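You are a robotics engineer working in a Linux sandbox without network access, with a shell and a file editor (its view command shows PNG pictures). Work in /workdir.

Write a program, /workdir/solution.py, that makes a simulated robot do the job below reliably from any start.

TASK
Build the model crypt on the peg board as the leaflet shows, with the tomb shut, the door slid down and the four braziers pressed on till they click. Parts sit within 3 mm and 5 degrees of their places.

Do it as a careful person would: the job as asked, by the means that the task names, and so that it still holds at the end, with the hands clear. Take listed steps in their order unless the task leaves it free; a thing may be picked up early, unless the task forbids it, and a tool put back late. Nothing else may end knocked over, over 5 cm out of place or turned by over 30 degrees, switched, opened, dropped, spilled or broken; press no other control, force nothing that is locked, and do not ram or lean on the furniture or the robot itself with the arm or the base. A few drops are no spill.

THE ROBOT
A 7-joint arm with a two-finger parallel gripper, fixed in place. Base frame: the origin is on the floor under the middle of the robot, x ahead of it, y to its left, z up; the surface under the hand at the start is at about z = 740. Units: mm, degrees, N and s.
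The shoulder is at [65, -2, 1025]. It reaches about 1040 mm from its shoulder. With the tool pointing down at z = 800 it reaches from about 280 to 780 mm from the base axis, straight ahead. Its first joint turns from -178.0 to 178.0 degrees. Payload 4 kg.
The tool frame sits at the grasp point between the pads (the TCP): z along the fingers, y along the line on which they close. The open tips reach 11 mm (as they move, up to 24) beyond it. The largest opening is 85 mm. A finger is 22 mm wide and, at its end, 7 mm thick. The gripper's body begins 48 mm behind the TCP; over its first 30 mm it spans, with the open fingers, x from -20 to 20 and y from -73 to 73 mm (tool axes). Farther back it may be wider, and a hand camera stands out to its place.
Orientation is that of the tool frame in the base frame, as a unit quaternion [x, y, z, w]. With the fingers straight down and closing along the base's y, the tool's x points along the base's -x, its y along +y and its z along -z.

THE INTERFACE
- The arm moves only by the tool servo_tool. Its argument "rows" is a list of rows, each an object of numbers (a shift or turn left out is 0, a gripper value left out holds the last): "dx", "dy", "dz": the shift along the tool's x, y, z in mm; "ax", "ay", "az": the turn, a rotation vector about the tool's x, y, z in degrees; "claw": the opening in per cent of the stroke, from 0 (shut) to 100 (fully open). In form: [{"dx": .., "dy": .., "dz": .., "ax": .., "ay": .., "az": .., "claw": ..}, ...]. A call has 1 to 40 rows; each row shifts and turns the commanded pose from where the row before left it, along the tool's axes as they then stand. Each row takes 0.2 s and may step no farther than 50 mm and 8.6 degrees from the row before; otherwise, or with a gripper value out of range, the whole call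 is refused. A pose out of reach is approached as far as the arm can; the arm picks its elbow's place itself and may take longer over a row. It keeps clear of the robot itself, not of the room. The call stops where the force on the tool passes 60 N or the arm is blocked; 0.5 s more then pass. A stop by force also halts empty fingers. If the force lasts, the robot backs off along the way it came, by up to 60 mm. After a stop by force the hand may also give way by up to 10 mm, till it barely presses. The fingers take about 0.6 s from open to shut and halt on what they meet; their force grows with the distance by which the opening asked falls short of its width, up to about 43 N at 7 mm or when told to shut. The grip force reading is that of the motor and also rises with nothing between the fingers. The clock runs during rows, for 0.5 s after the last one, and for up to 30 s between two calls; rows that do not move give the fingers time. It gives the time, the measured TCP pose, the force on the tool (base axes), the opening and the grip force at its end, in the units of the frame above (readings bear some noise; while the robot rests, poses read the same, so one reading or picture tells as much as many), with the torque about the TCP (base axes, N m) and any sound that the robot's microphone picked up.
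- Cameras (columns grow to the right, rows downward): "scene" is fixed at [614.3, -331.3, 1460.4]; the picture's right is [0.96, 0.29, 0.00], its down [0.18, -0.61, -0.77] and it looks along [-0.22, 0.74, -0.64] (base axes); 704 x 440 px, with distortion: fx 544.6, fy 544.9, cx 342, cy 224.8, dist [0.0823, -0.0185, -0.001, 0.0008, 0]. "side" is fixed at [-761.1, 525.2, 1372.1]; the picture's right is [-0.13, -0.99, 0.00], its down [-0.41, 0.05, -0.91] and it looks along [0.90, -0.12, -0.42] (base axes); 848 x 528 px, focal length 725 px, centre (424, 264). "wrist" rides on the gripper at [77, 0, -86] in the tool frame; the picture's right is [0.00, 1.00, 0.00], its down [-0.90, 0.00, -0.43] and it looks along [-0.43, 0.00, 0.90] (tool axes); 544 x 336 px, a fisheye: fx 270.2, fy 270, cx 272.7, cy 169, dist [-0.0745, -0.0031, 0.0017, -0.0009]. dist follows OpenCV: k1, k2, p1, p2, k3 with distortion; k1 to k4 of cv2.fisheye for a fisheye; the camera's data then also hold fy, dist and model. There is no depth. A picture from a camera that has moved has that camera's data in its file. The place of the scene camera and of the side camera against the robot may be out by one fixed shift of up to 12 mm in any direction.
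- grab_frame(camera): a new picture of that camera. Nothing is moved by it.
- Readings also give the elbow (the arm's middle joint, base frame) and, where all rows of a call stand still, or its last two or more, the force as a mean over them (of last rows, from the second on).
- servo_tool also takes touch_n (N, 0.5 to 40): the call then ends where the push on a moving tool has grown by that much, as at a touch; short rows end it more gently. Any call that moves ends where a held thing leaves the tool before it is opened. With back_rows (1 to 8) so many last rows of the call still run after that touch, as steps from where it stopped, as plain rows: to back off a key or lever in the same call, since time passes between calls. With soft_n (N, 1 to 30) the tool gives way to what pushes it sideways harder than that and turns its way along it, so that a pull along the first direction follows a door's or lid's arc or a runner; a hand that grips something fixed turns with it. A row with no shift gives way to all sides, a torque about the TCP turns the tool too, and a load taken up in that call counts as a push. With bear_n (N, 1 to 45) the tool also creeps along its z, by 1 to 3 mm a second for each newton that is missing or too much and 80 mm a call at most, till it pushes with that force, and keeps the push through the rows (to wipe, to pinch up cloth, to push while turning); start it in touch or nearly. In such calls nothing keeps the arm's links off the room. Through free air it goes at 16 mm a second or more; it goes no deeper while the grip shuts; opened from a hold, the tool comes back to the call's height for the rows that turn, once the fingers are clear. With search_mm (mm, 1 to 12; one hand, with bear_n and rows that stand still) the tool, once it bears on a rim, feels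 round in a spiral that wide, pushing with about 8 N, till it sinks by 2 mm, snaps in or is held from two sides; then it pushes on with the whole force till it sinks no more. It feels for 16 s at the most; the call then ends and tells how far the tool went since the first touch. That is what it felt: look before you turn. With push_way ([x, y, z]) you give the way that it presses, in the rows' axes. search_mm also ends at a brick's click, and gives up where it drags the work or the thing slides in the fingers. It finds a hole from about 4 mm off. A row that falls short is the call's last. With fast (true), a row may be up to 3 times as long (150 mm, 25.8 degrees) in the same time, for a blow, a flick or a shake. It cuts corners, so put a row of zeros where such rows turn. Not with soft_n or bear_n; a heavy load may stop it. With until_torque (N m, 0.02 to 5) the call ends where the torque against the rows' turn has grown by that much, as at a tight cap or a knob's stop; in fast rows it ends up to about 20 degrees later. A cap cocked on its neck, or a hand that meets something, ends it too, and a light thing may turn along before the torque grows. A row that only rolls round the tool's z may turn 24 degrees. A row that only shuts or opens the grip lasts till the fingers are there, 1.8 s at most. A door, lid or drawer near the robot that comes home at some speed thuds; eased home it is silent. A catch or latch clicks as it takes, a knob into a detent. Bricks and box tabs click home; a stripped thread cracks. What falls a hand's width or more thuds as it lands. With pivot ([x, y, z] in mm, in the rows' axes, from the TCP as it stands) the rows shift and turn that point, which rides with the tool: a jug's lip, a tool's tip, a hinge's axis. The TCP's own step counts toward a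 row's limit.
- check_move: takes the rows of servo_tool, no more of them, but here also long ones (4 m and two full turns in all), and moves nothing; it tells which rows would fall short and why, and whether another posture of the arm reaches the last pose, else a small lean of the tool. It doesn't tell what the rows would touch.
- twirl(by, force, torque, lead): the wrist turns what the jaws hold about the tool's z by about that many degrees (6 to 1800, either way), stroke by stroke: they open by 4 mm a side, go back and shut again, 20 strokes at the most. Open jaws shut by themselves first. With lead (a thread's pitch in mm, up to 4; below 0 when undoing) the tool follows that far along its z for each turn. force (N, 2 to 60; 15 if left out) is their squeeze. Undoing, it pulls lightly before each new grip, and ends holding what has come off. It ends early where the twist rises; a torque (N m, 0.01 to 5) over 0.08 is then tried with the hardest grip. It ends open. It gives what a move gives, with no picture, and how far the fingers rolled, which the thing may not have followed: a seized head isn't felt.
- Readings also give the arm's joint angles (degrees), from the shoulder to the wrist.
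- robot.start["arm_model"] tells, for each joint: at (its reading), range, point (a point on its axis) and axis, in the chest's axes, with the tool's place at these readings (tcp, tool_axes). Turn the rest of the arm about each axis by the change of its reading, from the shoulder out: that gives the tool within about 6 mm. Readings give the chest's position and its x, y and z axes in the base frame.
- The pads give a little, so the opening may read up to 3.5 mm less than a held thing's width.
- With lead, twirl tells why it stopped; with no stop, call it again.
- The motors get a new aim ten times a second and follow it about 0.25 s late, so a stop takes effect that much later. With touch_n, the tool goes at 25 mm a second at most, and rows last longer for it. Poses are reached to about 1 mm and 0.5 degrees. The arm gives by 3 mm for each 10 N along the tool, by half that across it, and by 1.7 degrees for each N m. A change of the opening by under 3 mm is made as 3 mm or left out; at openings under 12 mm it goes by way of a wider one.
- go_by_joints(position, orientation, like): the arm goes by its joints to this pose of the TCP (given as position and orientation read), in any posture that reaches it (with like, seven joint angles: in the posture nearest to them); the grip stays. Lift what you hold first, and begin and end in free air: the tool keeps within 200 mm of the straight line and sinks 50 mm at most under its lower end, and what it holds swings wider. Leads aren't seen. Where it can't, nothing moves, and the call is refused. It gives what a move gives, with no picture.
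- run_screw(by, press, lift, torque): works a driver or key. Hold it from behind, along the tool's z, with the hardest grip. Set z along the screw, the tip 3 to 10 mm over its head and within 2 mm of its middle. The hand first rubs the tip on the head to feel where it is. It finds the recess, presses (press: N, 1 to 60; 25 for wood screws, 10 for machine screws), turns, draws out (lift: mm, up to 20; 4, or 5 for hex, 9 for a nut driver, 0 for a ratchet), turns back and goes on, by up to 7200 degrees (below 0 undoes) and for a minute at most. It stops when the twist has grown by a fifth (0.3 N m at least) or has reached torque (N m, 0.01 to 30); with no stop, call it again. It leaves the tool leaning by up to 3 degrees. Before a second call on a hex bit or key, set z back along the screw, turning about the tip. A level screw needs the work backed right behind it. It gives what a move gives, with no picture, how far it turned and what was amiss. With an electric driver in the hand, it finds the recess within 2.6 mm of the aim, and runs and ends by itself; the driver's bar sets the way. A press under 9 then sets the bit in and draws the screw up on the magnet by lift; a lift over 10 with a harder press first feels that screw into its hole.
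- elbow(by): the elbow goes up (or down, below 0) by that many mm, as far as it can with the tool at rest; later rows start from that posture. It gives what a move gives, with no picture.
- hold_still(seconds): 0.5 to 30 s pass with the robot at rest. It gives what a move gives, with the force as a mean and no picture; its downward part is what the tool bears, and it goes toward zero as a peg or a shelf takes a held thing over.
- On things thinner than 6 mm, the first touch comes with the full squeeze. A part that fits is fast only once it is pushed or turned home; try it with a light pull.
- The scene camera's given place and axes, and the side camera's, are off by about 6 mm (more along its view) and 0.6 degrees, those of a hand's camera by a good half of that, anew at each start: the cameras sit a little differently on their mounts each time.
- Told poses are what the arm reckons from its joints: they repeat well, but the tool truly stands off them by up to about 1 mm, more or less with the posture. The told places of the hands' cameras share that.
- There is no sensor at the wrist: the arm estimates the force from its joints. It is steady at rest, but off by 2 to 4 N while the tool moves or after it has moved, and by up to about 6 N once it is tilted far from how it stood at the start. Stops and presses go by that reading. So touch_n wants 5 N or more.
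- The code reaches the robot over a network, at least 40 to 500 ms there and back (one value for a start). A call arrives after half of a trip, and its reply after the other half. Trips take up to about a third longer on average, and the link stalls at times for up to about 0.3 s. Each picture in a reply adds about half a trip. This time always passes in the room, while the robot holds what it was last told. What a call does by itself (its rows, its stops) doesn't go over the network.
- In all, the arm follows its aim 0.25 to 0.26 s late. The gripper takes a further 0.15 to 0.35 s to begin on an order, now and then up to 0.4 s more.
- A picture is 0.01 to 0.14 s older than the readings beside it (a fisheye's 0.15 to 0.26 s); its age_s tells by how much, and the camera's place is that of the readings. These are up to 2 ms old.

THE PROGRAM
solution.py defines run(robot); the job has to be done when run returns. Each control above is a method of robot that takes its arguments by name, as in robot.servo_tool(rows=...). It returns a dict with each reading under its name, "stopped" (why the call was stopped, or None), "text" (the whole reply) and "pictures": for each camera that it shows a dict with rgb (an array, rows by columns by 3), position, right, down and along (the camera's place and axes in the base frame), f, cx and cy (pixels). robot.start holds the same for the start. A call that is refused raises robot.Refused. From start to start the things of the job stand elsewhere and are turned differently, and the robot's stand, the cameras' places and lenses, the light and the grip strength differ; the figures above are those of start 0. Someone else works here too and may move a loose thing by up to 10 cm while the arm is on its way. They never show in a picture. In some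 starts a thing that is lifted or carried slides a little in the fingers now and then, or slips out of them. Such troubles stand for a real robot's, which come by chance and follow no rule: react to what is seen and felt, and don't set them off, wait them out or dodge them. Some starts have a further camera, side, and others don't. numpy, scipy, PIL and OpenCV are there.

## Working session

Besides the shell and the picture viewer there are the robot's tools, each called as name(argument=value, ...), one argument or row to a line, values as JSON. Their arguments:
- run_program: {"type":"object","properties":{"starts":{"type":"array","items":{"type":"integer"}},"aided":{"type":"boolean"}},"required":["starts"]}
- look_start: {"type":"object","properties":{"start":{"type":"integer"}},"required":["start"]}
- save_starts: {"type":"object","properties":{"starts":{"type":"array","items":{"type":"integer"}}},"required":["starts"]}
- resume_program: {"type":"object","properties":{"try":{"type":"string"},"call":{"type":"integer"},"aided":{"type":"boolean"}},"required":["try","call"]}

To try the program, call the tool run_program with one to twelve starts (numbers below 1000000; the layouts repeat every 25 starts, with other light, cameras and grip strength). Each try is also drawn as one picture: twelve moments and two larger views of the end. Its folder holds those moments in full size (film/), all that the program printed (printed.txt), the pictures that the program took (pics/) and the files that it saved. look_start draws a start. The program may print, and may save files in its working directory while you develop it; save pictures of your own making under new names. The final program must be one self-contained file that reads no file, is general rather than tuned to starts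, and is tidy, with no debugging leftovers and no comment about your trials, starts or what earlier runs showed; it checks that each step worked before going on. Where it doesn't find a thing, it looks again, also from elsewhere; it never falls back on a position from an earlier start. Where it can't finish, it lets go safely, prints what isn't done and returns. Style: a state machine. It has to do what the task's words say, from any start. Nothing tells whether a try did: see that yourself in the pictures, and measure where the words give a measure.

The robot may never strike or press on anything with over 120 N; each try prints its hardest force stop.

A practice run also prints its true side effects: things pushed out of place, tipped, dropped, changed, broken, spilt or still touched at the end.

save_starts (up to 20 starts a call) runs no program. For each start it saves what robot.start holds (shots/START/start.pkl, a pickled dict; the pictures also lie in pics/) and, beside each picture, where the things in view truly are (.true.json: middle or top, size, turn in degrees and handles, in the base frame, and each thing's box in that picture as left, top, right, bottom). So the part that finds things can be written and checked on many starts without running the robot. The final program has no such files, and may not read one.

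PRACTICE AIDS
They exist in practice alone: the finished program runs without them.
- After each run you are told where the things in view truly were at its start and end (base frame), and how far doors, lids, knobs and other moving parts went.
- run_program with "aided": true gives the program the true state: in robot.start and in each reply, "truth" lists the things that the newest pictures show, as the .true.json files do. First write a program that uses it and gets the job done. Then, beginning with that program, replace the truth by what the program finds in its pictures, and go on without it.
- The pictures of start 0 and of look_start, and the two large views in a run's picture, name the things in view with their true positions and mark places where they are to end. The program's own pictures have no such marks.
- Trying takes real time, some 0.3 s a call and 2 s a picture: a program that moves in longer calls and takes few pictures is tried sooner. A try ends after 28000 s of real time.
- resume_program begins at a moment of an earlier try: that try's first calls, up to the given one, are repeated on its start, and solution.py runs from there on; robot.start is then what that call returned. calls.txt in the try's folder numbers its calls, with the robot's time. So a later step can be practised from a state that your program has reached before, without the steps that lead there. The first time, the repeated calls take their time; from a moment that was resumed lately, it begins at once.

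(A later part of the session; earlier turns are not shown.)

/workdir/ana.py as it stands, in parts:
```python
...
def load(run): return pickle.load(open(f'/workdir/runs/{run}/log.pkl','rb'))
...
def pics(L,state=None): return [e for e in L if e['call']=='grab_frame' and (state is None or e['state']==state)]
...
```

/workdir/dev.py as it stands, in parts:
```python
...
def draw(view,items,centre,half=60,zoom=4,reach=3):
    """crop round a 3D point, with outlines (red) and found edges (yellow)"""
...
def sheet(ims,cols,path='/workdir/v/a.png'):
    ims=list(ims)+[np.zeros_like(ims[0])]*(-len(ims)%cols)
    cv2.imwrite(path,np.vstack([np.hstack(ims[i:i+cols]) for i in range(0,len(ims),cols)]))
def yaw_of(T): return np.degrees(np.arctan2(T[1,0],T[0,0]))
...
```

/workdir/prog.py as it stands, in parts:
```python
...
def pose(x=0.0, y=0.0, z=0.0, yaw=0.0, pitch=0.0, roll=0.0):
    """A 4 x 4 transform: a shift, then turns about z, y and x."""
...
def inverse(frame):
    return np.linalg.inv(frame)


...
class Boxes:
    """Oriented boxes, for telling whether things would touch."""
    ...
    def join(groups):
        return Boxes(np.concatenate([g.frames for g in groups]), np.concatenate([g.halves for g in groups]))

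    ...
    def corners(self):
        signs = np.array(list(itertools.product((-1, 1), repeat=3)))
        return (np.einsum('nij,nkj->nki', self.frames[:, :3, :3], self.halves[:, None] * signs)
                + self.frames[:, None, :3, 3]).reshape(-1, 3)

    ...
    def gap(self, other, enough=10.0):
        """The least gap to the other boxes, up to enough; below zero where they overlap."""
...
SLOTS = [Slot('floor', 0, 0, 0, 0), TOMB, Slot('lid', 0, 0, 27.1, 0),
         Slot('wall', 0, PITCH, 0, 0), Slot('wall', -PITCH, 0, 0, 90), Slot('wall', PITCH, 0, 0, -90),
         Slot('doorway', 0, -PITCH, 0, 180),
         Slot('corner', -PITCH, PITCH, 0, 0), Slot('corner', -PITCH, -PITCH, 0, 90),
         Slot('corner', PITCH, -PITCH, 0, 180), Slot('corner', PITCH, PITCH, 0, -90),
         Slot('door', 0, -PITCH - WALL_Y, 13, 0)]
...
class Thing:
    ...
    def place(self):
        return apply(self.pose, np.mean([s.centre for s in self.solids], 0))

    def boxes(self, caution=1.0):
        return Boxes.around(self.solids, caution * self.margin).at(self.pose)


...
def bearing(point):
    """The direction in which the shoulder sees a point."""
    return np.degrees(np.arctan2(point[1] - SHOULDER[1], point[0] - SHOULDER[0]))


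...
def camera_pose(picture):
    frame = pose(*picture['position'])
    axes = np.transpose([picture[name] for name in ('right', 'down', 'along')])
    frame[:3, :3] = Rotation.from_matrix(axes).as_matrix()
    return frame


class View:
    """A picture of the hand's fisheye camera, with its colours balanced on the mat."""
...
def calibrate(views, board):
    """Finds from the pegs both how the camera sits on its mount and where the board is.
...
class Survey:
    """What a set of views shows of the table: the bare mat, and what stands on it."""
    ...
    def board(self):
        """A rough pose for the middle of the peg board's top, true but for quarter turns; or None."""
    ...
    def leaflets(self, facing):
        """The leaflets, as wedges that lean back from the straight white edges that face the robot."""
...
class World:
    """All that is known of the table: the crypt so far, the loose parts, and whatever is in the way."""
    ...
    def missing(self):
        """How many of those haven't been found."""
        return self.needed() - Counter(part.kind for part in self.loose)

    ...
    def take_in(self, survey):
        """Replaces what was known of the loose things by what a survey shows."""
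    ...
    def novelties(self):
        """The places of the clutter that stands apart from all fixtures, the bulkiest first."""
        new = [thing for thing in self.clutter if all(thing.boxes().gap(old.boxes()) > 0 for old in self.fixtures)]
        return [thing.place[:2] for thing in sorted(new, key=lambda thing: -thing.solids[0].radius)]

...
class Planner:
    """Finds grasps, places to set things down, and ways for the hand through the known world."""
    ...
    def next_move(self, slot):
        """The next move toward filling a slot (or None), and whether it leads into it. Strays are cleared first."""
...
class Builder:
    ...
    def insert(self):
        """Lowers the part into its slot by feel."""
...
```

run_program(
  starts=[200,201,202,203,204,205,206,207],
)

```text
start 200: the program ran to its end; ended at 3573 s after 1857 calls; force stops 0; side effects: crypt wall on the floor; picture: runs/034_start200/film.png
truly, at the start (base frame, mm): peg board middle [381.0, 348.0, 752.0], turned -43.0 degrees; pegged floor tile middle [527.0, 243.0, 749.0], turned -75.0 degrees; crypt wall tile middle [87.0, 423.0, 771.0], turned -117.0 degrees; crypt wall tile middle [236.0, 643.0, 771.0], turned -154.0 degrees; crypt wall tile middle [648.0, 158.0, 771.0], turned -112.0 degrees; grooved doorway tile middle [638.0, 303.0, 766.0], turned 28.0 degrees; crypt corner tile middle [172.0, 350.0, 777.0], turned 82.0 degrees; crypt corner tile middle [774.0, 309.0, 777.0], turned -62.0 degrees; crypt corner tile middle [399.0, 104.0, 777.0], turned 99.0 degrees; crypt corner tile middle [266.0, 543.0, 777.0], turned -102.0 degrees; model tomb middle [292.0, 458.0, 749.0], turned -14.0 degrees; tomb lid middle [484.0, 131.0, 746.0], turned -73.0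 degrees; model plank door middle [205.0, 442.0, 769.0], turned -65.0 degrees; model brazier middle [414.0, 499.0, 749.0], turned 117.0 degrees; model brazier middle [320.0, 170.0, 749.0], turned 96.0 degrees; model brazier middle [226.0, 262.0, 749.0], turned 116.0 degrees
truly, at the end (base frame, mm): peg board middle [381.0, 348.0, 752.0], turned -43.0 degrees; pegged floor tile middle [385.0, 353.0, 763.0], turned -44.0 degrees; crypt wall tile middle [421.0, 390.0, 785.0], turned -44.0 degrees; crypt wall tile middle [347.0, 388.0, 785.0], turned 46.0 degrees; crypt wall tile middle [574.0, 191.0, 25.0], turned 53.0 degrees; grooved doorway tile middle [638.0, 303.0, 766.0], turned 28.0 degrees; crypt corner tile middle [172.0, 350.0, 777.0], turned 82.0 degrees; crypt corner tile middle [774.0, 309.0, 777.0], turned -62.0 degrees; crypt corner tile middle [399.0, 104.0, 777.0], turned 99.0 degrees; crypt corner tile middle [266.0, 543.0, 777.0], turned -102.0 degrees; model tomb middle [385.0, 354.0, 776.0], turned -43.0 degrees; tomb lid middle [385.0, 354.0, 788.0], turned -43.0 degrees; model plank door middle [205.0, 442.0, 769.0], turned -65.0 degrees; model brazier middle [414.0, 499.0, 749.0], turned 117.0 degrees; model brazier middle [320.0, 170.0, 749.0], turned 96.0 degrees; model brazier middle [226.0, 262.0, 749.0], turned 116.0 degrees
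Recovering from a mishap: Dropped in GRIP.
Recovering from a mishap: Blocked in SEARCH.
Recovering from a mishap: Blocked in SURVEY.
Recovering from a mishap: Blocked in SEARCH.
Recovering from a mishap: Blocked in SEARCH.
Recovering from a mishap: Blocked in SEARCH.
Recovering from a mishap: Blocked in SEARCH.
Recovering from a mishap: Blocked in SEARCH.
Recovering from a mishap: Blocked in SEARCH.
Recovering from a mishap: Blocked in SEARCH.
Recovering from a mishap: Blocked in SEARCH.
Recovering from a mishap: Blocked in SEARCH.
Recovering from a mishap: Blocked in SEARCH.
Recovering from a mishap: Blocked in SEARCH.
Recovering from a mishap: Blocked in SEARCH.
Recovering from a mishap: Blocked in SEARCH.
Recovering from a mishap: Blocked in SEARCH.
Recovering from a mishap: Blocked in SEARCH.
Recovering from a mishap: Blocked in SEARCH.
Recovering from a mishap: Blocked in SEARCH.
Recovering from a mishap: Blocked in SEARCH.
Recovering from a mishap: Blocked in SEARCH.
Recovering from a mishap: Blocked in SEARCH.
Recovering from a mishap: Blocked in SEARCH.
Recovering from a mishap: Blocked in SEARCH.
Not in place: 1 x wall, 1 x doorway, 4 x corner, 1 x door, 4 x brazier

start 201: the program ran to its end; ended at 915 s after 420 calls; force stops 0; side effects: none; picture: runs/034_start201/film.png
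truly, at the start (base frame, mm): peg board middle [608.0, 287.0, 752.0], turned -33.0 degrees; pegged floor tile middle [920.0, 173.0, 749.0], turned -132.0 degrees; crypt wall tile middle [375.0, 234.0, 771.0], turned -166.0 degrees; crypt wall tile middle [395.0, 430.0, 771.0], turned 113.0 degrees; crypt wall tile middle [666.0, 41.0, 771.0], turned 144.0 degrees; grooved doorway tile middle [477.0, 131.0, 766.0], turned 24.0 degrees; crypt corner tile middle [554.0, 606.0, 777.0], turned 120.0 degrees; crypt corner tile middle [812.0, 186.0, 777.0], turned 93.0 degrees; crypt corner tile middle [729.0, -3.0, 777.0], turned 39.0 degrees; crypt corner tile middle [539.0, 469.0, 777.0], turned 134.0 degrees; model tomb middle [441.0, 573.0, 749.0], turned 137.0 degrees; tomb lid middle [554.0, 52.0, 746.0], turned -110.0 degrees; model plank door middle [431.0, 336.0, 769.0], turned -77.0 degrees; model brazier middle [578.0, 105.0, 749.0], turned 100.0 degrees; model brazier middle [325.0, 348.0, 749.0], turned 163.0 degrees; model brazier middle [734.0, 131.0, 749.0], turned -57.0 degrees
truly, at the end (base frame, mm): peg board middle [608.0, 287.0, 752.0], turned -33.0 degrees; pegged floor tile middle [612.0, 292.0, 763.0], turned -33.0 degrees; crypt wall tile middle [640.0, 335.0, 785.0], turned -33.0 degrees; crypt wall tile middle [655.0, 263.0, 785.0], turned -123.0 degrees; crypt wall tile middle [568.0, 320.0, 785.0], turned 57.0 degrees; grooved doorway tile middle [584.0, 248.0, 780.0], turned 147.0 degrees; crypt corner tile middle [684.0, 307.0, 791.0], turned -123.0 degrees; crypt corner tile middle [627.0, 220.0, 791.0], turned 147.0 degrees; crypt corner tile middle [540.0, 276.0, 791.0], turned 57.0 degrees; crypt corner tile middle [597.0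, 364.0, 791.0], turned -34.0 degrees; model tomb middle [612.0, 292.0, 776.0], turned 147.0 degrees; tomb lid middle [612.0, 292.0, 788.0], turned -33.0 degrees; model plank door middle [574.0, 231.0, 792.0], turned 147.0 degrees; model brazier middle [517.0, 271.0, 836.0], turned -56.0 degrees; model brazier middle [592.0, 387.0, 836.0], turned -82.0 degrees; model brazier middle [632.0, 197.0, 836.0], turned -98.0 degrees
The crypt is built.

start 202: the program ran to its end; ended at 845 s after 385 calls; force stops 0; side effects: none; picture: runs/034_start202/film.png
truly, at the start (base frame, mm): peg board middle [493.0, 451.0, 752.0], turned -52.0 degrees; pegged floor tile middle [319.0, 387.0, 749.0], turned 22.0 degrees; crypt wall tile middle [422.0, 636.0, 771.0], turned 101.0 degrees; crypt wall tile middle [298.0, 608.0, 771.0], turned 144.0 degrees; crypt wall tile middle [755.0, 300.0, 771.0], turned 18.0 degrees; grooved doorway tile middle [698.0, 223.0, 766.0], turned -38.0 degrees; crypt corner tile middle [333.0, 762.0, 777.0], turned -96.0 degrees; crypt corner tile middle [713.0, 378.0, 777.0], turned -53.0 degrees; crypt corner tile middle [636.0, 302.0, 777.0], turned 88.0 degrees; crypt corner tile middle [405.0, 309.0, 777.0], turned 50.0 degrees; model tomb middle [204.0, 570.0, 749.0], turned -95.0 degrees; tomb lid middle [522.0, 267.0, 746.0], turned 118.0 degrees; model plank door middle [330.0, 502.0, 769.0], turned -27.0 degrees; model brazier middle [439.0, 172.0, 749.0], turned -114.0 degrees; model brazier middle [295.0, 314.0, 749.0], turned -107.0 degrees; model brazier middle [509.0, 127.0, 749.0], turned 80.0 degrees
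truly, at the end (base frame, mm): peg board middle [493.0, 451.0, 752.0], turned -52.0 degrees; pegged floor tile middle [497.0, 454.0, 763.0], turned -52.0 degrees; crypt wall tile middle [465.0, 495.0, 785.0], turned 39.0 degrees; crypt wall tile middle [538.0, 487.0, 785.0], turned -51.0 degrees; crypt wall tile middle [529.0, 414.0, 785.0], turned -141.0 degrees; grooved doorway tile middle [457.0, 422.0, 780.0], turned 129.0 degrees; crypt corner tile middle [489.0, 381.0, 791.0], turned 128.0 degrees; crypt corner tile middle [570.0, 446.0, 791.0], turned -142.0 degrees; crypt corner tile middle [424.0, 463.0, 791.0], turned 39.0 degrees; crypt corner tile middle [506.0, 528.0, 791.0], turned -52.0 degrees; model tomb middle [498.0, 455.0, 776.0], turned 128.0 degrees; tomb lid middle [498.0, 455.0, 788.0], turned 128.0 degrees; model plank door middle [441.0, 410.0, 792.0], turned -51.0 degrees; model brazier middle [486.0, 358.0, 836.0], turned -77.0 degrees; model brazier middle [594.0, 443.0, 836.0], turned 169.0 degrees; model brazier middle [508.0, 552.0, 836.0], turned 170.0 degrees
Recovering from a mishap: Dropped in GRIP.
The crypt is built.

start 203: the program ran to its end; ended at 912 s after 379 calls; force stops 0; side effects: none; picture: runs/034_start203/film.png
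truly, at the start (base frame, mm): peg board middle [622.0, 394.0, 752.0], turned -41.0 degrees; pegged floor tile middle [810.0, 364.0, 749.0], turned 107.0 degrees; crypt wall tile middle [497.0, 499.0, 771.0], turned 28.0 degrees; crypt wall tile middle [433.0, 613.0, 771.0], turned 88.0 degrees; crypt wall tile middle [932.0, 355.0, 771.0], turned 172.0 degrees; grooved doorway tile middle [715.0, 142.0, 766.0], turned 41.0 degrees; crypt corner tile middle [316.0, 432.0, 777.0], turned 58.0 degrees; crypt corner tile middle [729.0, 255.0, 777.0], turned 104.0 degrees; crypt corner tile middle [576.0, 221.0, 777.0], turned 46.0 degrees; crypt corner tile middle [467.0, 745.0, 777.0], turned 166.0 degrees; model tomb middle [461.0, 314.0, 749.0], turned 64.0 degrees; tomb lid middle [668.0, 217.0, 746.0], turned -156.0 degrees; model plank door middle [404.0, 491.0, 769.0], turned -50.0 degrees; model brazier middle [471.0, 223.0, 749.0], turned -27.0 degrees; model brazier middle [426.0, 266.0, 749.0], turned 10.0 degrees; model brazier middle [686.0, 69.0, 749.0], turned -123.0 degrees
truly, at the end (base frame, mm): peg board middle [622.0, 394.0, 752.0], turned -41.0 degrees; pegged floor tile middle [626.0, 399.0, 763.0], turned -41.0 degrees; crypt wall tile middle [660.0, 437.0, 785.0], turned -41.0 degrees; crypt wall tile middle [587.0, 433.0, 785.0], turned 50.0 degrees; crypt wall tile middle [665.0, 365.0, 785.0], turned -130.0 degrees; grooved doorway tile middle [592.0, 360.0, 780.0], turned 139.0 degrees; crypt corner tile middle [621.0, 472.0, 791.0], turned -41.0 degrees; crypt corner tile middle [631.0, 326.0, 791.0], turned 140.0 degrees; crypt corner tile middle [553.0, 394.0, 791.0], turned 50.0 degrees; crypt corner tile middle [700.0, 404.0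, 791.0], turned -129.0 degrees; model tomb middle [627.0, 399.0, 776.0], turned -41.0 degrees; tomb lid middle [627.0, 399.0, 788.0], turned -41.0 degrees; model plank door middle [578.0, 345.0, 792.0], turned 139.0 degrees; model brazier middle [529.0, 392.0, 836.0], turned 163.0 degrees; model brazier middle [633.0, 302.0, 836.0], turned -75.0 degrees; model brazier middle [723.0, 406.0, 836.0], turned 177.0 degrees
The crypt is built.

start 204: the program ran to its end; ended at 2699 s after 1245 calls; force stops 0; side effects: none; picture: runs/034_start204/film.png
truly, at the start (base frame, mm): peg board middle [474.0, 219.0, 752.0], turned -144.0 degrees; pegged floor tile middle [792.0, 140.0, 749.0], turned -117.0 degrees; crypt wall tile middle [517.0, 451.0, 771.0], turned -50.0 degrees; crypt wall tile middle [295.0, 449.0, 771.0], turned 174.0 degrees; crypt wall tile middle [688.0, 115.0, 771.0], turned -151.0 degrees; grooved doorway tile middle [511.0, 9.0, 766.0], turned 139.0 degrees; crypt corner tile middle [334.0, 581.0, 777.0], turned -1.0 degrees; crypt corner tile middle [713.0, 239.0, 777.0], turned -32.0 degrees; crypt corner tile middle [608.0, -72.0, 777.0], turned -74.0 degrees; crypt corner tile middle [393.0, 473.0, 777.0], turned -77.0 degrees; model tomb middle [253.0, 343.0, 749.0], turned -131.0 degrees; tomb lid middle [556.0, 75.0, 746.0], turned 163.0 degrees; model plank door middle [365.0, 367.0, 769.0], turned -34.0 degrees; model brazier middle [554.0, 356.0, 749.0], turned 50.0 degrees; model brazier middle [681.0, 25.0, 749.0], turned -9.0 degrees; model brazier middle [386.0, 88.0, 749.0], turned 59.0 degrees
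truly, at the end (base frame, mm): peg board middle [474.0, 219.0, 752.0], turned -144.0 degrees; pegged floor tile middle [478.0, 215.0, 763.0], turned -144.0 degrees; crypt wall tile middle [519.0, 245.0, 785.0], turned -54.0 degrees; crypt wall tile middle [436.0, 184.0, 785.0], turned 126.0 degrees; crypt wall tile middle [508.0, 172.0, 785.0], turned -144.0 degrees; grooved doorway tile middle [447.0, 256.0, 780.0], turned 37.0 degrees; crypt corner tile middle [406.0, 226.0, 791.0], turned 36.0 degrees; crypt corner tile middle [466.0, 142.0, 791.0], turned 126.0 degrees; crypt corner tile middle [489.0, 287.0, 791.0], turned -55.0 degrees; crypt corner tile middle [550.0, 203.0, 791.0], turned -143.0 degrees; model tomb middle [478.0, 215.0, 776.0], turned -144.0 degrees; tomb lid middle [478.0, 214.0, 788.0], turned -144.0 degrees; model plank door middle [435.0, 272.0, 792.0], turned 36.0 degrees; model brazier middle [551.0, 511.0, 756.0], turned 55.0 degrees; model brazier middle [493.0, 311.0, 836.0], turned -112.0 degrees; model brazier middle [573.0, 200.0, 836.0], turned -87.0 degrees
Recovering from a mishap: Dropped in GRIP.
Recovering from a mishap: Dropped in CARRY.
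Recovering from a mishap: Dropped in CARRY.
Not in place: 2 x brazier

start 205: the program ran to its end; ended at 1049 s after 489 calls; force stops 0; side effects: none; picture: runs/034_start205/film.png
truly, at the start (base frame, mm): peg board middle [602.0, 293.0, 752.0], turned 135.0 degrees; pegged floor tile middle [680.0, -60.0, 749.0], turned -138.0 degrees; crypt wall tile middle [349.0, 266.0, 771.0], turned 107.0 degrees; crypt wall tile middle [463.0, 568.0, 771.0], turned -86.0 degrees; crypt wall tile middle [670.0, 88.0, 771.0], turned 175.0 degrees; grooved doorway tile middle [561.0, 1.0, 766.0], turned -140.0 degrees; crypt corner tile middle [535.0, 476.0, 777.0], turned 159.0 degrees; crypt corner tile middle [847.0, 119.0, 777.0], turned 152.0 degrees; crypt corner tile middle [715.0, 179.0, 777.0], turned -63.0 degrees; crypt corner tile middle [353.0, 445.0, 777.0], turned -150.0 degrees; model tomb middle [445.0, 428.0, 749.0], turned -79.0 degrees; tomb lid middle [439.0, 227.0, 746.0], turned -109.0 degrees; model plank door middle [432.0, 327.0, 769.0], turned -39.0 degrees; model brazier middle [281.0, 335.0, 749.0], turned -134.0 degrees; model brazier middle [442.0, 132.0, 749.0], turned -164.0 degrees; model brazier middle [368.0, 149.0, 749.0], turned -93.0 degrees
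truly, at the end (base frame, mm): peg board middle [602.0, 293.0, 752.0], turned 135.0 degrees; pegged floor tile middle [598.0, 288.0, 763.0], turned 135.0 degrees; crypt wall tile middle [635.0, 252.0, 785.0], turned -135.0 degrees; crypt wall tile middle [562.0, 326.0, 785.0], turned 45.0 degrees; crypt wall tile middle [562.0, 252.0, 785.0], turned 135.0 degrees; grooved doorway tile middle [635.0, 325.0, 780.0], turned -45.0 degrees; crypt corner tile middle [598.0, 215.0, 791.0], turned 135.0 degrees; crypt corner tile middle [524.0, 289.0, 791.0], turned 45.0 degrees; crypt corner tile middle [598.0, 362.0, 791.0], turned -45.0 degrees; crypt corner tile middle [672.0, 288.0, 791.0], turned -134.0 degrees; model tomb middle [598.0, 288.0, 776.0], turned -45.0 degrees; tomb lid middle [598.0, 288.0, 788.0], turned -45.0 degrees; model plank door middle [649.0, 340.0, 792.0], turned -45.0 degrees; model brazier middle [598.0, 386.0, 836.0], turned -85.0 degrees; model brazier middle [501.0, 289.0, 836.0], turned 146.0 degrees; model brazier middle [696.0, 289.0, 836.0], turned -83.0 degrees
Recovering from a mishap: Dropped in GRIP.
Recovering from a mishap: Dropped in GRIP.
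Recovering from a mishap: Dropped in CARRY.
The crypt is built.

start 206: the program ran to its end; ended at 445 s after 213 calls; force stops 0; side effects: none; picture: runs/034_start206/film.png
truly, at the start (base frame, mm): peg board middle [488.0, 394.0, 752.0], turned -47.0 degrees; pegged floor tile middle [527.0, 88.0, 749.0], turned 139.0 degrees; crypt wall tile middle [388.0, 698.0, 771.0], turned 66.0 degrees; crypt wall tile middle [407.0, 526.0, 771.0], turned -140.0 degrees; crypt wall tile middle [746.0, 211.0, 771.0], turned 17.0 degrees; grooved doorway tile middle [676.0, 150.0, 766.0], turned 121.0 degrees; crypt corner tile middle [456.0, 593.0, 777.0], turned -78.0 degrees; crypt corner tile middle [702.0, 316.0, 777.0], turned 117.0 degrees; crypt corner tile middle [609.0, 223.0, 777.0], turned 92.0 degrees; crypt corner tile middle [454.0, 171.0, 777.0], turned 19.0 degrees; model tomb middle [258.0, 544.0, 749.0], turned -134.0 degrees; tomb lid middle [831.0, 252.0, 746.0], turned -39.0 degrees; model plank door middle [298.0, 465.0, 769.0], turned -41.0 degrees; model brazier middle [364.0, 270.0, 749.0], turned -122.0 degrees; model brazier middle [225.0, 449.0, 749.0], turned 89.0 degrees; model brazier middle [271.0, 398.0, 749.0], turned -58.0 degrees
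truly, at the end (base frame, mm): peg board middle [488.0, 394.0, 752.0], turned -47.0 degrees; pegged floor tile middle [492.0, 398.0, 763.0], turned -47.0 degrees; crypt wall tile middle [388.0, 698.0, 771.0], turned 66.0 degrees; crypt wall tile middle [407.0, 526.0, 771.0], turned -140.0 degrees; crypt wall tile middle [746.0, 211.0, 771.0], turned 17.0 degrees; grooved doorway tile middle [676.0, 150.0, 766.0], turned 121.0 degrees; crypt corner tile middle [456.0, 593.0, 777.0], turned -78.0 degrees; crypt corner tile middle [702.0, 316.0, 777.0], turned 117.0 degrees; crypt corner tile middle [609.0, 223.0, 777.0], turned 92.0 degrees; crypt corner tile middle [454.0, 171.0, 777.0], turned 19.0 degrees; model tomb middle [493.0, 398.0, 776.0], turned 132.0 degrees; tomb lid middle [868.0, 297.0, 746.0], turned -38.0 degrees; model plank door middle [298.0, 465.0, 769.0], turned -41.0 degrees; model brazier middle [364.0, 270.0, 749.0], turned -122.0 degrees; model brazier middle [225.0, 449.0, 749.0], turned 89.0 degrees; model brazier middle [271.0, 398.0, 749.0], turned -58.0 degrees
Not in place: 1 x lid, 3 x wall, 1 x doorway, 4 x corner, 1 x door, 4 x brazier

start 207: the program ran to its end; ended at 732 s after 334 calls; force stops 0; side effects: none; picture: runs/034_start207/film.png
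truly, at the start (base frame, mm): peg board middle [448.0, 392.0, 752.0], turned -45.0 degrees; pegged floor tile middle [483.0, 126.0, 749.0], turned -103.0 degrees; crypt wall tile middle [400.0, 569.0, 771.0], turned -172.0 degrees; crypt wall tile middle [207.0, 499.0, 771.0], turned 53.0 degrees; crypt wall tile middle [773.0, 304.0, 771.0], turned 29.0 degrees; grooved doorway tile middle [594.0, 150.0, 766.0], turned 115.0 degrees; crypt corner tile middle [328.0, 632.0, 777.0], turned -11.0 degrees; crypt corner tile middle [648.0, 286.0, 777.0], turned 94.0 degrees; crypt corner tile middle [387.0, 243.0, 777.0], turned 33.0 degrees; crypt corner tile middle [161.0, 401.0, 777.0], turned -158.0 degrees; model tomb middle [508.0, 525.0, 749.0], turned 167.0 degrees; tomb lid middle [503.0, 243.0, 746.0], turned -61.0 degrees; model plank door middle [326.0, 479.0, 769.0], turned -69.0 degrees; model brazier middle [301.0, 564.0, 749.0], turned -46.0 degrees; model brazier middle [339.0, 180.0, 749.0], turned 142.0 degrees; model brazier middle [253.0, 447.0, 749.0], turned -127.0 degrees
truly, at the end (base frame, mm): peg board middle [447.0, 391.0, 752.0], turned -45.0 degrees; pegged floor tile middle [452.0, 396.0, 763.0], turned -45.0 degrees; crypt wall tile middle [488.0, 432.0, 785.0], turned -45.0 degrees; crypt wall tile middle [415.0, 432.0, 785.0], turned 45.0 degrees; crypt wall tile middle [488.0, 359.0, 785.0], turned -135.0 degrees; grooved doorway tile middle [415.0, 359.0, 780.0], turned 135.0 degrees; crypt corner tile middle [378.0, 396.0, 791.0], turned 45.0 degrees; crypt corner tile middle [452.0, 469.0, 791.0], turned -46.0 degrees; crypt corner tile middle [524.0, 395.0, 791.0], turned -135.0 degrees; crypt corner tile middle [451.0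, 322.0, 791.0], turned 135.0 degrees; model tomb middle [452.0, 396.0, 776.0], turned -45.0 degrees; tomb lid middle [452.0, 396.0, 788.0], turned -45.0 degrees; model plank door middle [401.0, 345.0, 792.0], turned -45.0 degrees; model brazier middle [451.0, 298.0, 836.0], turned -96.0 degrees; model brazier middle [354.0, 396.0, 836.0], turned 177.0 degrees; model brazier middle [452.0, 493.0, 836.0], turned -54.0 degrees
The crypt is built.
```

View /workdir/runs/034_start206/film.png

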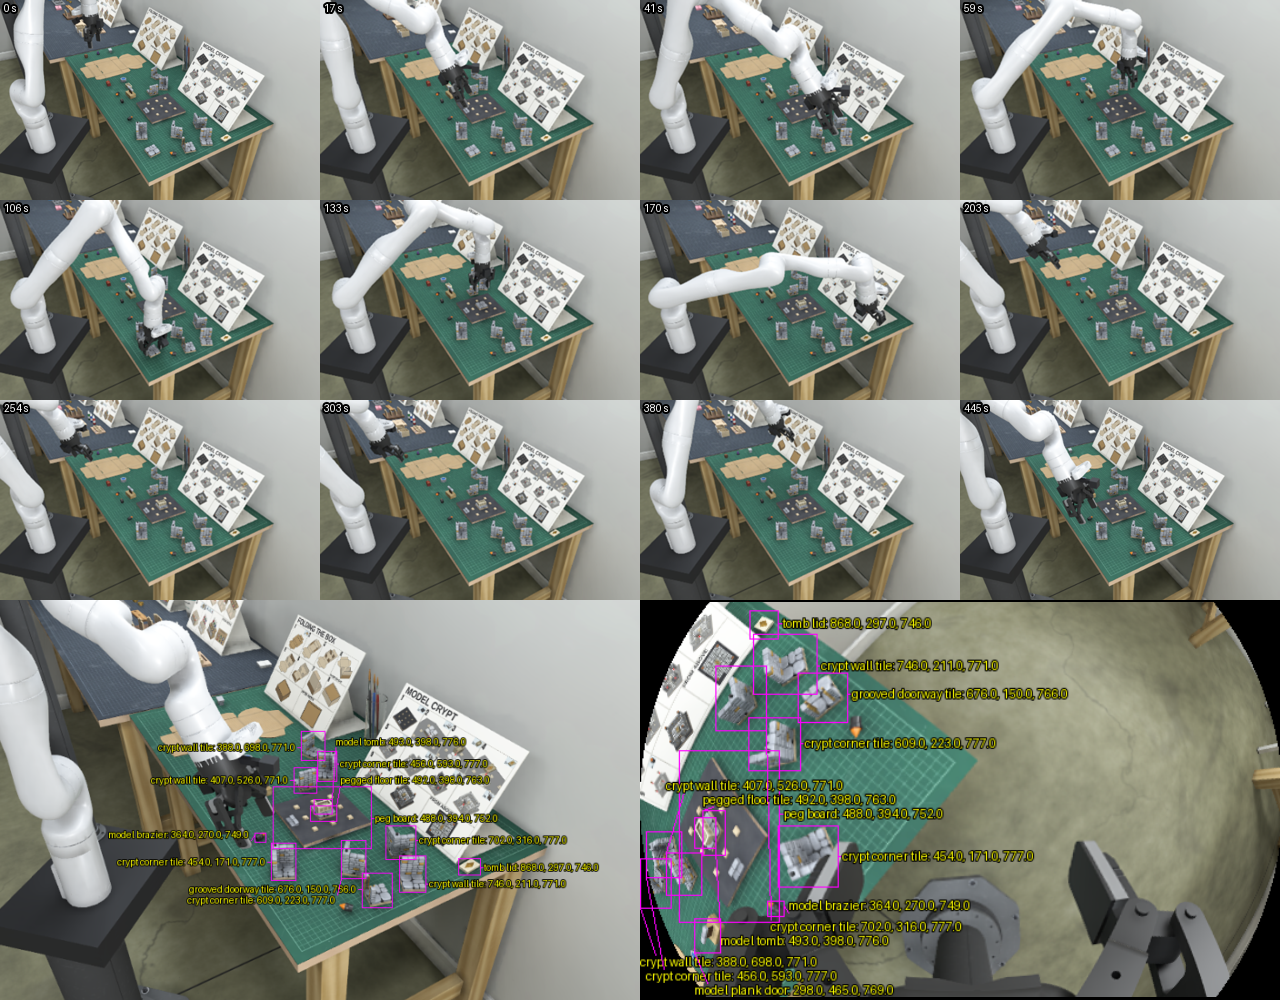

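View /workdir/runs/034_start204/film.png

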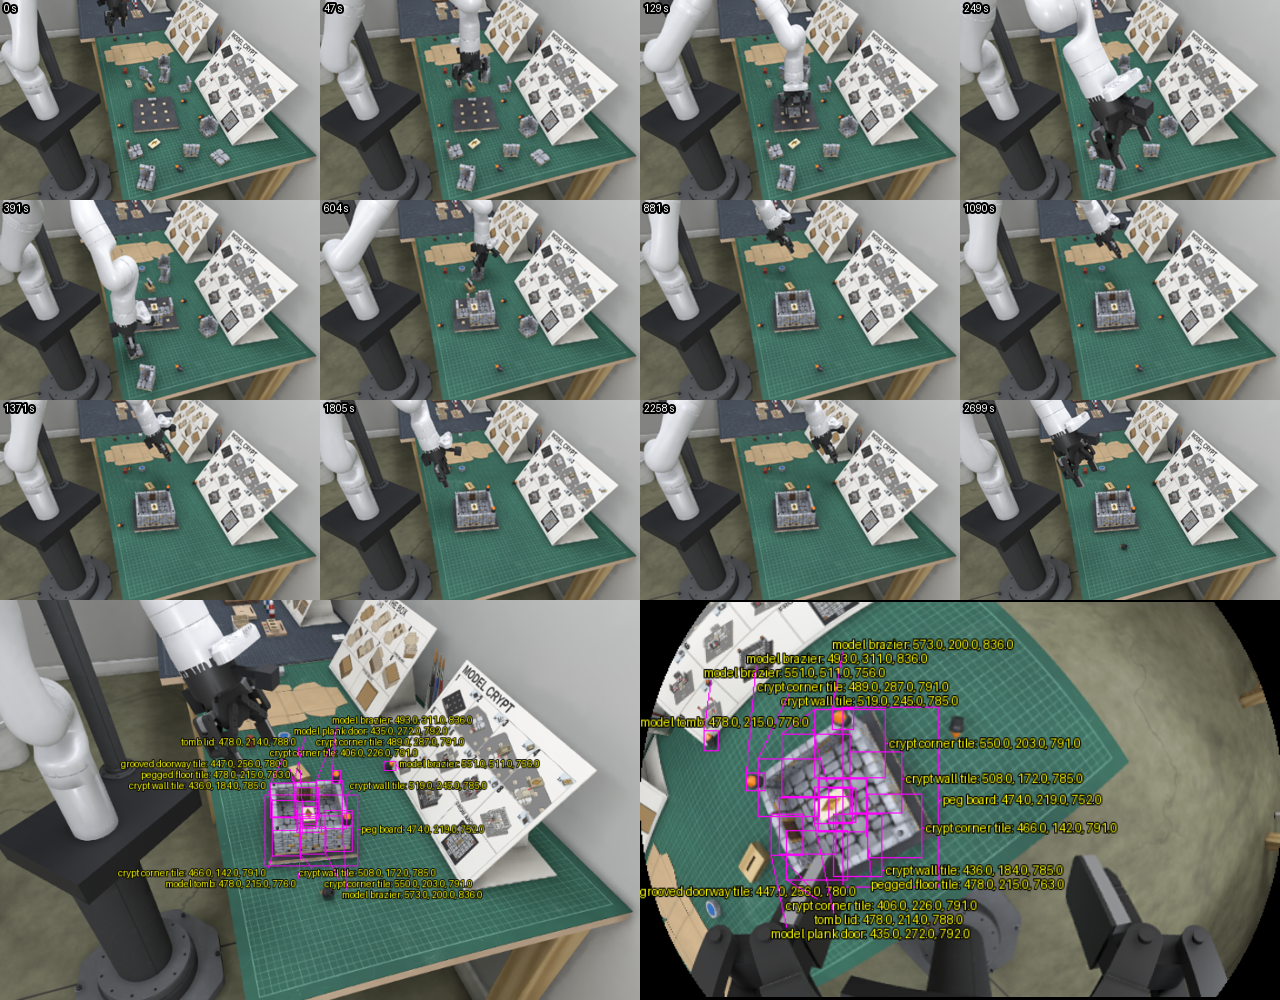

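View /workdir/runs/034_start200/film.png

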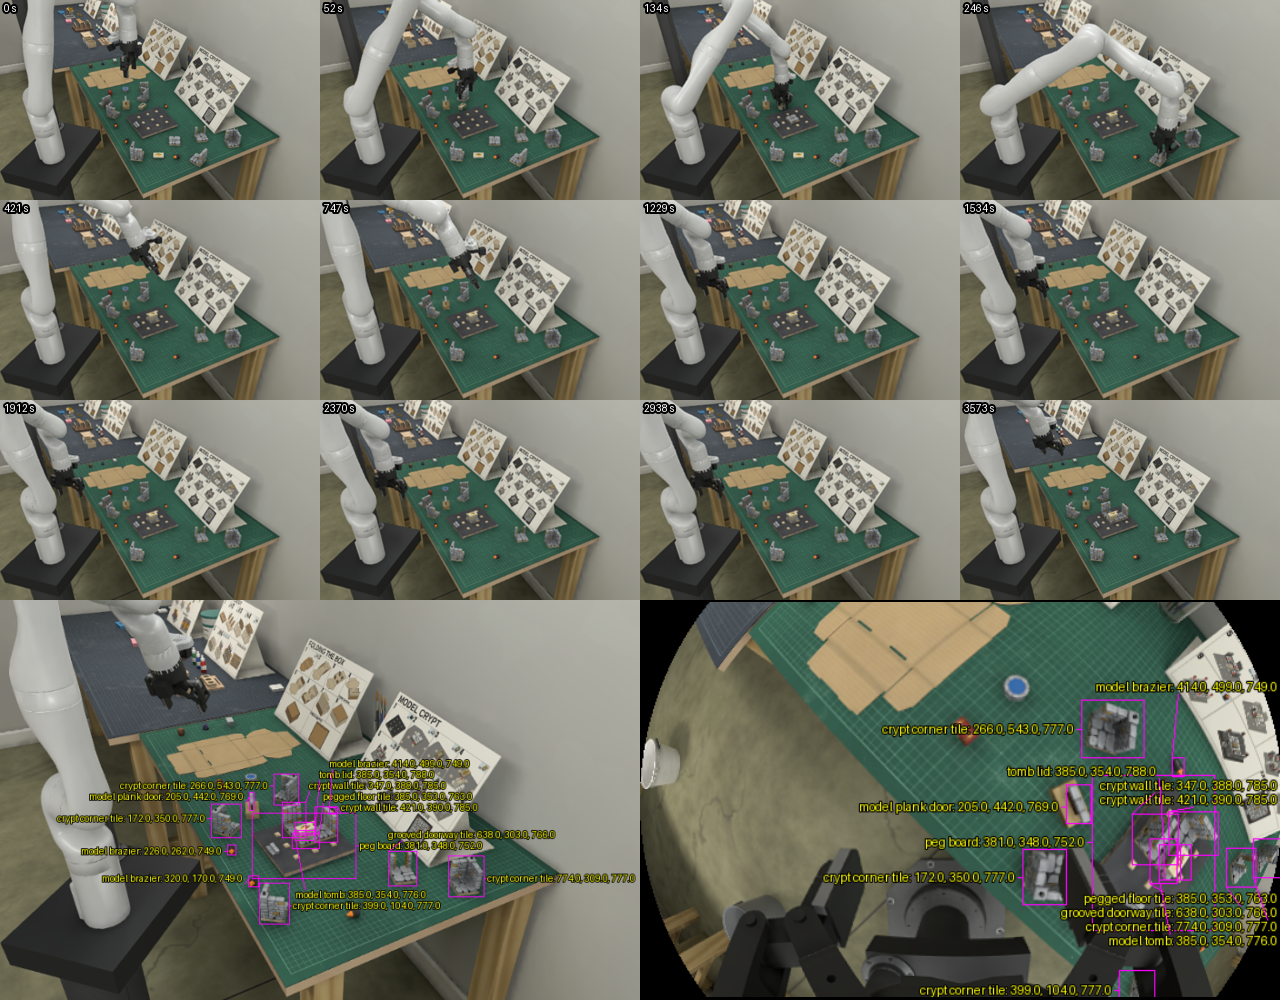

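```bash
cd /workdir; ls runs/034_start206 runs/034_start206/pics | head -30; ls runs/034_start206/pics | wc -l; cat runs/034_start206/pics/$(ls runs/034_start206/pics | grep json | tail -1); cat dev.py | head -50; cat /tmp/m3.py
```

```text
runs/034_start206:
calls.txt
film
film.png
pics
printed.txt
solution.py

runs/034_start206/pics:
000_scene.json
000_scene.png
000_side.json
000_side.png
000_wrist.json
000_wrist.png
003_wrist.json
003_wrist.png
005_wrist.json
005_wrist.png
008_wrist.json
008_wrist.png
010_wrist.json
010_wrist.png
013_wrist.json
013_wrist.png
015_wrist.json
015_wrist.png
018_wrist.json
018_wrist.png
020_wrist.json
196
{"position": [723.0, -58.5, 1156.1], "right": [-0.0923, -0.9958, -0.0004], "down": [-0.9863, 0.0915, -0.1366], "along": [0.1361, -0.0122, -0.9906], "f": 270.2, "cx": 272.7, "cy": 169.0, "fy": 270.0, "dist": [-0.0745, -0.0031, 0.0017, -0.0009], "model": "fisheye", "age_s": 0.225}"""dev helpers: load the concatenated program as a module"""
import glob, types, pickle, json, sys, time
import numpy as np, cv2
np.set_printoptions(precision=2,suppress=True,linewidth=200)
src=''.join(open(f).read() for f in sorted(glob.glob('/workdir/src/*.py')))
open('/workdir/prog.py','w').write(src.rstrip()+'\n')
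from prog import *
import prog
def tool_of(r):
    T=pose(*r['position']); T[:3,:3]=Rotation.from_quat(r['orientation']).as_matrix(); return T
def logviews(path,corr=np.eye(4)):
    return [(n,View(c,tool_of(r),r['gripper_width'],corr)) for n,c,r in pickle.load(open(path,'rb')) if c.get('model')=='fisheye']
def draw(view,items,centre,half=60,zoom=4,reach=3):
    """crop round a 3D point, with outlines (red) and found edges (yellow)"""
    c=view.project(centre); h=int(half*270/np.linalg.norm(np.asarray(centre)-view.origin)); n=zoom*100; k=n/(2*h)
    M=np.float32([[k,0,n/2-k*c[0]],[0,k,n/2-k*c[1]]])
    im=cv2.warpAffine(np.uint8(np.clip(view.rgb[...,::-1]*(0.6+0.4*view.open[...,None])*1.15,0,255)),M,(n,n),flags=cv2.INTER_CUBIC)
    for solids,frame in items:
        p,px,nm=view.outline(solids,frame,2.0)
        if not len(p): continue
        o,_=view.mat_edges(px,nm,reach)
        for q,d,e in zip(px,nm,o):
            cv2.circle(im,tuple(np.int32((M@[*q,1])*8)),8,(0,0,255),-1,cv2.LINE_AA,3)
            if np.isfinite(e): cv2.circle(im,tuple(np.int32((M@[*(q+e*d),1])*8)),8,(0,255,255),-1,cv2.LINE_AA,3)
    return im
def sheet(ims,cols,path='/workdir/v/a.png'):
    ims=list(ims)+[np.zeros_like(ims[0])]*(-len(ims)%cols)
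    cv2.imwrite(path,np.vstack([np.hstack(ims[i:i+cols]) for i in range(0,len(ims),cols)]))
def yaw_of(T): return np.degrees(np.arctan2(T[1,0],T[0,0]))
KIND={'floor':'floor','wall':'wall','doorway':'doorway','corner':'corner','model tomb':'tomb','lid':'lid','plank':'door','brazier':'brazier'}
def true_parts(T):
    out=[]
    for t in T:
        k=[v for n,v in KIND.items() if n in t['name']]
        if not k: continue
        k=k[0]; x,y,z=t['centre']
        P=pose(x,y,749,t['yaw']+180)@pose(pitch=84)@pose(z=-14.5) if k=='brazier' else pose(x,y,744 if k=='door' else 740,t['yaw'])
        out.append((k,P))
    return out
def world_picture(W,n=780):
    im=np.zeros(W.bare.shape+(3,),np.uint8); im[W.bare]=(0,80,0)
    for L,c in ((W.leaflets,(200,200,200)),(W.crypt(),(128,128,128)),(W.clutter,None),(W.loose,(255,200,0))):
        for p in L:
            h=p.solids[0].half[2]*2; S=[block((0,200),p.solids[0].corners[[0,1],1],(0,1))] if L is W.leaflets else p.solids
            im[footprint(S,p.pose,W.bare.shape)>0]=c or ((80,160,200) if h<7 else (0,0,255) if h>90 else (255,0,255))
    return cv2.resize(im[::-1],(n,n),interpolation=cv2.INTER_AREA)
def _rgb(v):
    g=v.colour[...,2]+np.log(MAT_COLOUR[1]+8); return np.float32(np.exp(np.stack([v.colour[...,0]+g,g,v.colour[...,1]+g],-1))-8)
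View.rgb=property(_rgb)
import sys; sys.path.insert(0,'/workdir')
from ana import *
D=pickle.load(open('/workdir/worlds25.pkl','rb')); half=int(sys.argv[1]); allin=[]; first=[]
for k in sorted(D)[half::2]:
    W=world_of(D[k]); W.top=grown(hull_of([W.bare]),0) if False else hull_of([W.bare]); P=Planner(W); out=[]; t=time.time()
    inl=CELL*cv2.distanceTransform(np.uint8(W.top),cv2.DIST_L2,5); at=lambda p: float(View.sample(inl,to_cells(p[None]))[0])
    first+=[at(p.place) for p in W.loose]
    if len(sys.argv)>2: W.top=np.ones_like(W.top)
    for slot in SLOTS:
        for n in range(6):
            m,direct=P.next_move(slot)
            if m is None: out.append('NONE'); break
            W.loose.remove(m.part)
            if direct: W.built[slot]=inverse(W.board)@m.target; break
            W.loose.append(Part(m.part.kind,m.target)); out.append(f'{m.part.kind}{at(m.target[:3,3]):.0f}'); allin.append(at(m.target[:3,3]))
        else: out.append('LOOP')
    if len(sys.argv)<3: print(k,'%.0fs'%(time.time()-t),*out,flush=True)
print('staged',len(allin),np.percentile(allin,[0,10,50,90]).round(),'initial',np.percentile(first,[0,10,50,90]).round())
```

```bash
cd /workdir; cat > /tmp/d1.py <<'EOF'
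import sys,glob,json,pickle; sys.path.insert(0,'/workdir')
from ana import *
import prog
run,kind=sys.argv[1],sys.argv[2]
mount=pics(load('033_start45'))[0]['mount']
F=sorted(glob.glob(f'/workdir/runs/{run}/pics/*_wrist.json'),key=lambda f:int(f.split('/')[-1].split('_')[0]))[1:]
J=[json.load(open(f)) for f in F]
def V(k,corr):
    p=dict(J[k]); p['rgb']=cv2.imread(F[k][:-4]+'png')[...,::-1].copy()
    return View(p,camera_pose(p)@inverse(mount),85,corr)
vs=[V(k,np.eye(4)) for k in range(19)]
S=Survey(vs[:13],740.); rough=S.board(); W=World(740.); W.leaflets=S.leaflets(bearing(rough[:3,3]))
corr,W.board=calibrate(vs,rough); W.table=W.board[2,3]-14; W.take_in(Survey(vs,W.table))
print('first',len(W.loose),W.missing())
hi=[k for k in range(len(J)) if abs(J[k]['position'][2]-1155)<12 and J[k]['along'][2]<-0.95]
tours=[k for k in hi if all(k+i in hi for i in range(13))]
print('n pics',len(J),'tours',[F[k].split('/')[-1][:4] for k in tours])
n={'lid':2,'brazier':14}[kind]
for s in SLOTS[:n if kind=='lid' else 12]+(SLOTS[14:] if kind=='brazier' else []): W.built[s]=pose(s.x,s.y,s.z,s.yaw)
for k in tours[-2:]:
    W.take_in(Survey([V(k+i,corr) for i in range(13)],W.table))
    print('loose',[(p.kind,p.place.round(),round(p.quality,2),p.pose[2,:3].round(1)) for p in W.loose if p.kind==kind],'missing',W.missing())
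print('leaflets',[(t.pose[:3,3].round(),round(yaw_of(t.pose),1),t.solids[0].corners[:2,1].round()) for t in W.leaflets])
for p in W.loose: p.views=[]
pickle.dump(W,open(f'/tmp/W_{run}.pkl','wb'))
P=Planner(W); slot=next(s for s in SLOTS if s not in W.built)
def show(tag):
    t=time.time(); m,d=P.next_move(slot)
    if m:
        T=m.part.pose@m.grasp.entry; print(tag,'move',m.part.kind,m.part.place.round(),'cost %.1f'%m.cost,'tilt %.0f'%np.degrees(np.arccos(-T[2,2])),'w',m.grasp.width,m.grasp.opening,d,'%.0fs'%(time.time()-t))
    else: print(tag,None,'%.0fs'%(time.time()-t))
for p in W.loose:
    if p.kind==kind: print('gaps leaf',[round(p.boxes(0).gap(t.boxes(0),60),1) for t in W.leaflets],'walls',round(p.boxes(0).gap(Boxes.join(W.walls),200)),'clutter',[(t.place.round(),round(2*t.solids[0].half[2]),round(p.boxes(0).gap(t.boxes(0),80))) for t in W.clutter if p.boxes(0).gap(t.boxes(0),80)<80])
show('as is')
if kind=='brazier': print('novel',W.novelties(),[(t.place.round(),t.solids[0].half.round()) for t in W.clutter if np.linalg.norm(t.place[:2]-[551,511])<90])
for name in ('walls','clutter','leaflets'):
    old=getattr(W,name); setattr(W,name,[]); show('no '+name); setattr(W,name,old)
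W.walls=W.clutter=W.leaflets=[]; show('none')
if kind=='brazier':
    tgt=np.array([551,511,756.]); c=sorted(range(len(J)),key=lambda k:np.linalg.norm(np.array(J[k]['position'])-tgt)+(k<len(J)-200)*1e4)[:8]
    sheet([draw(V(k,corr),[],tgt,50,3) for k in c],4)
EOF
(timeout 200 python /tmp/d1.py 034_start206 lid > /tmp/o1.txt 2>&1 &) ; timeout 200 python /tmp/d1.py 034_start204 brazier > /tmp/o2.txt 2>&1; sleep 5; cat /tmp/o1.txt; echo ----; cat /tmp/o2.txt; grep -c . runs/034_start200/calls.txt
```

```text
first 16 Counter()
n pics 95 tours ['003_', '102_', '105_', '107_', '109_', '111_', '114_', '116_', '118_', '120_', '123_', '125_', '127_', '129_', '133_', '135_', '137_', '139_', '141_', '144_', '146_', '148_', '150_', '152_', '155_', '157_', '159_', '163_', '165_', '167_', '169_', '171_', '173_', '176_', '178_', '180_', '182_', '184_', '186_', '189_', '192_', '194_', '197_', '199_', '201_', '203_', '205_', '207_', '209_', '212_', '214_', '216_', '218_', '222_']
loose [('lid', array([869., 297., 747.]), np.float64(0.46), array([0., 0., 1.]))] missing Counter()
loose [('lid', array([869., 298., 747.]), np.float64(0.44), array([0., 0., 1.]))] missing Counter()
leaflets [(array([569., 568., 740.]), np.float64(45.0), array([-391.,   46.])), (array([588., 588., 740.]), np.float64(45.0), array([264., 691.]))]
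gaps leaf [np.float64(-2.8), 60] walls 182 clutter []
as is None 4s
no walls None 3s
no clutter None 4s
no leaflets move lid [869. 298. 747.] cost 5.3 tilt 38 w 26 38.0 False 1s
none move lid [869. 298. 747.] cost 5.3 tilt 38 w 26 38.0 False 0s
----
first 16 Counter()
n pics 539 tours ['003_', '126_', '288_', '377_', '447_', '547_', '675_', '772_', '889_', '974_', '1056', '1139', '1221']
loose [('brazier', array([174., 466., 749.]), np.float64(0.44), array([-1. ,  0. ,  0.1]))] missing Counter({'brazier': 1})
loose [('brazier', array([173., 467., 749.]), np.float64(0.31), array([-1. ,  0. ,  0.1]))] missing Counter({'brazier': 1})
leaflets [(array([568., 497., 740.]), np.float64(41.2), array([-375.,   55.])), (array([551., 555., 740.]), np.float64(45.2), array([175., 606.]))]
gaps leaf [60, 60] walls 200 clutter [(array([240., 495., 763.]), 45, 38), (array([170., 432., 770.]), 60, -3), (array([ 88., 492., 743.]), 6, 36), (array([146., 505., 743.]), 6, 1), (array([ 88., 562., 743.]), 6, 60), (array([158., 562., 743.]), 6, 43), (array([214., 574., 743.]), 6, 67)]
as is move brazier [173. 467. 749.] cost 10.2 tilt 15 w 18 24.0 False 10s
novel [array([365.38, 367.08]), array([544., 508.])] [(array([544., 508., 763.]), array([ 5.,  8., 22.]))]
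no walls move brazier [173. 467. 749.] cost 10.2 tilt 15 w 18 24.0 False 9s
no clutter move brazier [173. 467. 749.] cost 8.8 tilt 30 w 18 30.0 True 0s
no leaflets move brazier [173. 467. 749.] cost 10.2 tilt 15 w 18 24.0 False 9s
none move brazier [173. 467. 749.] cost 8.8 tilt 30 w 18 30.0 True 0s
1857
```

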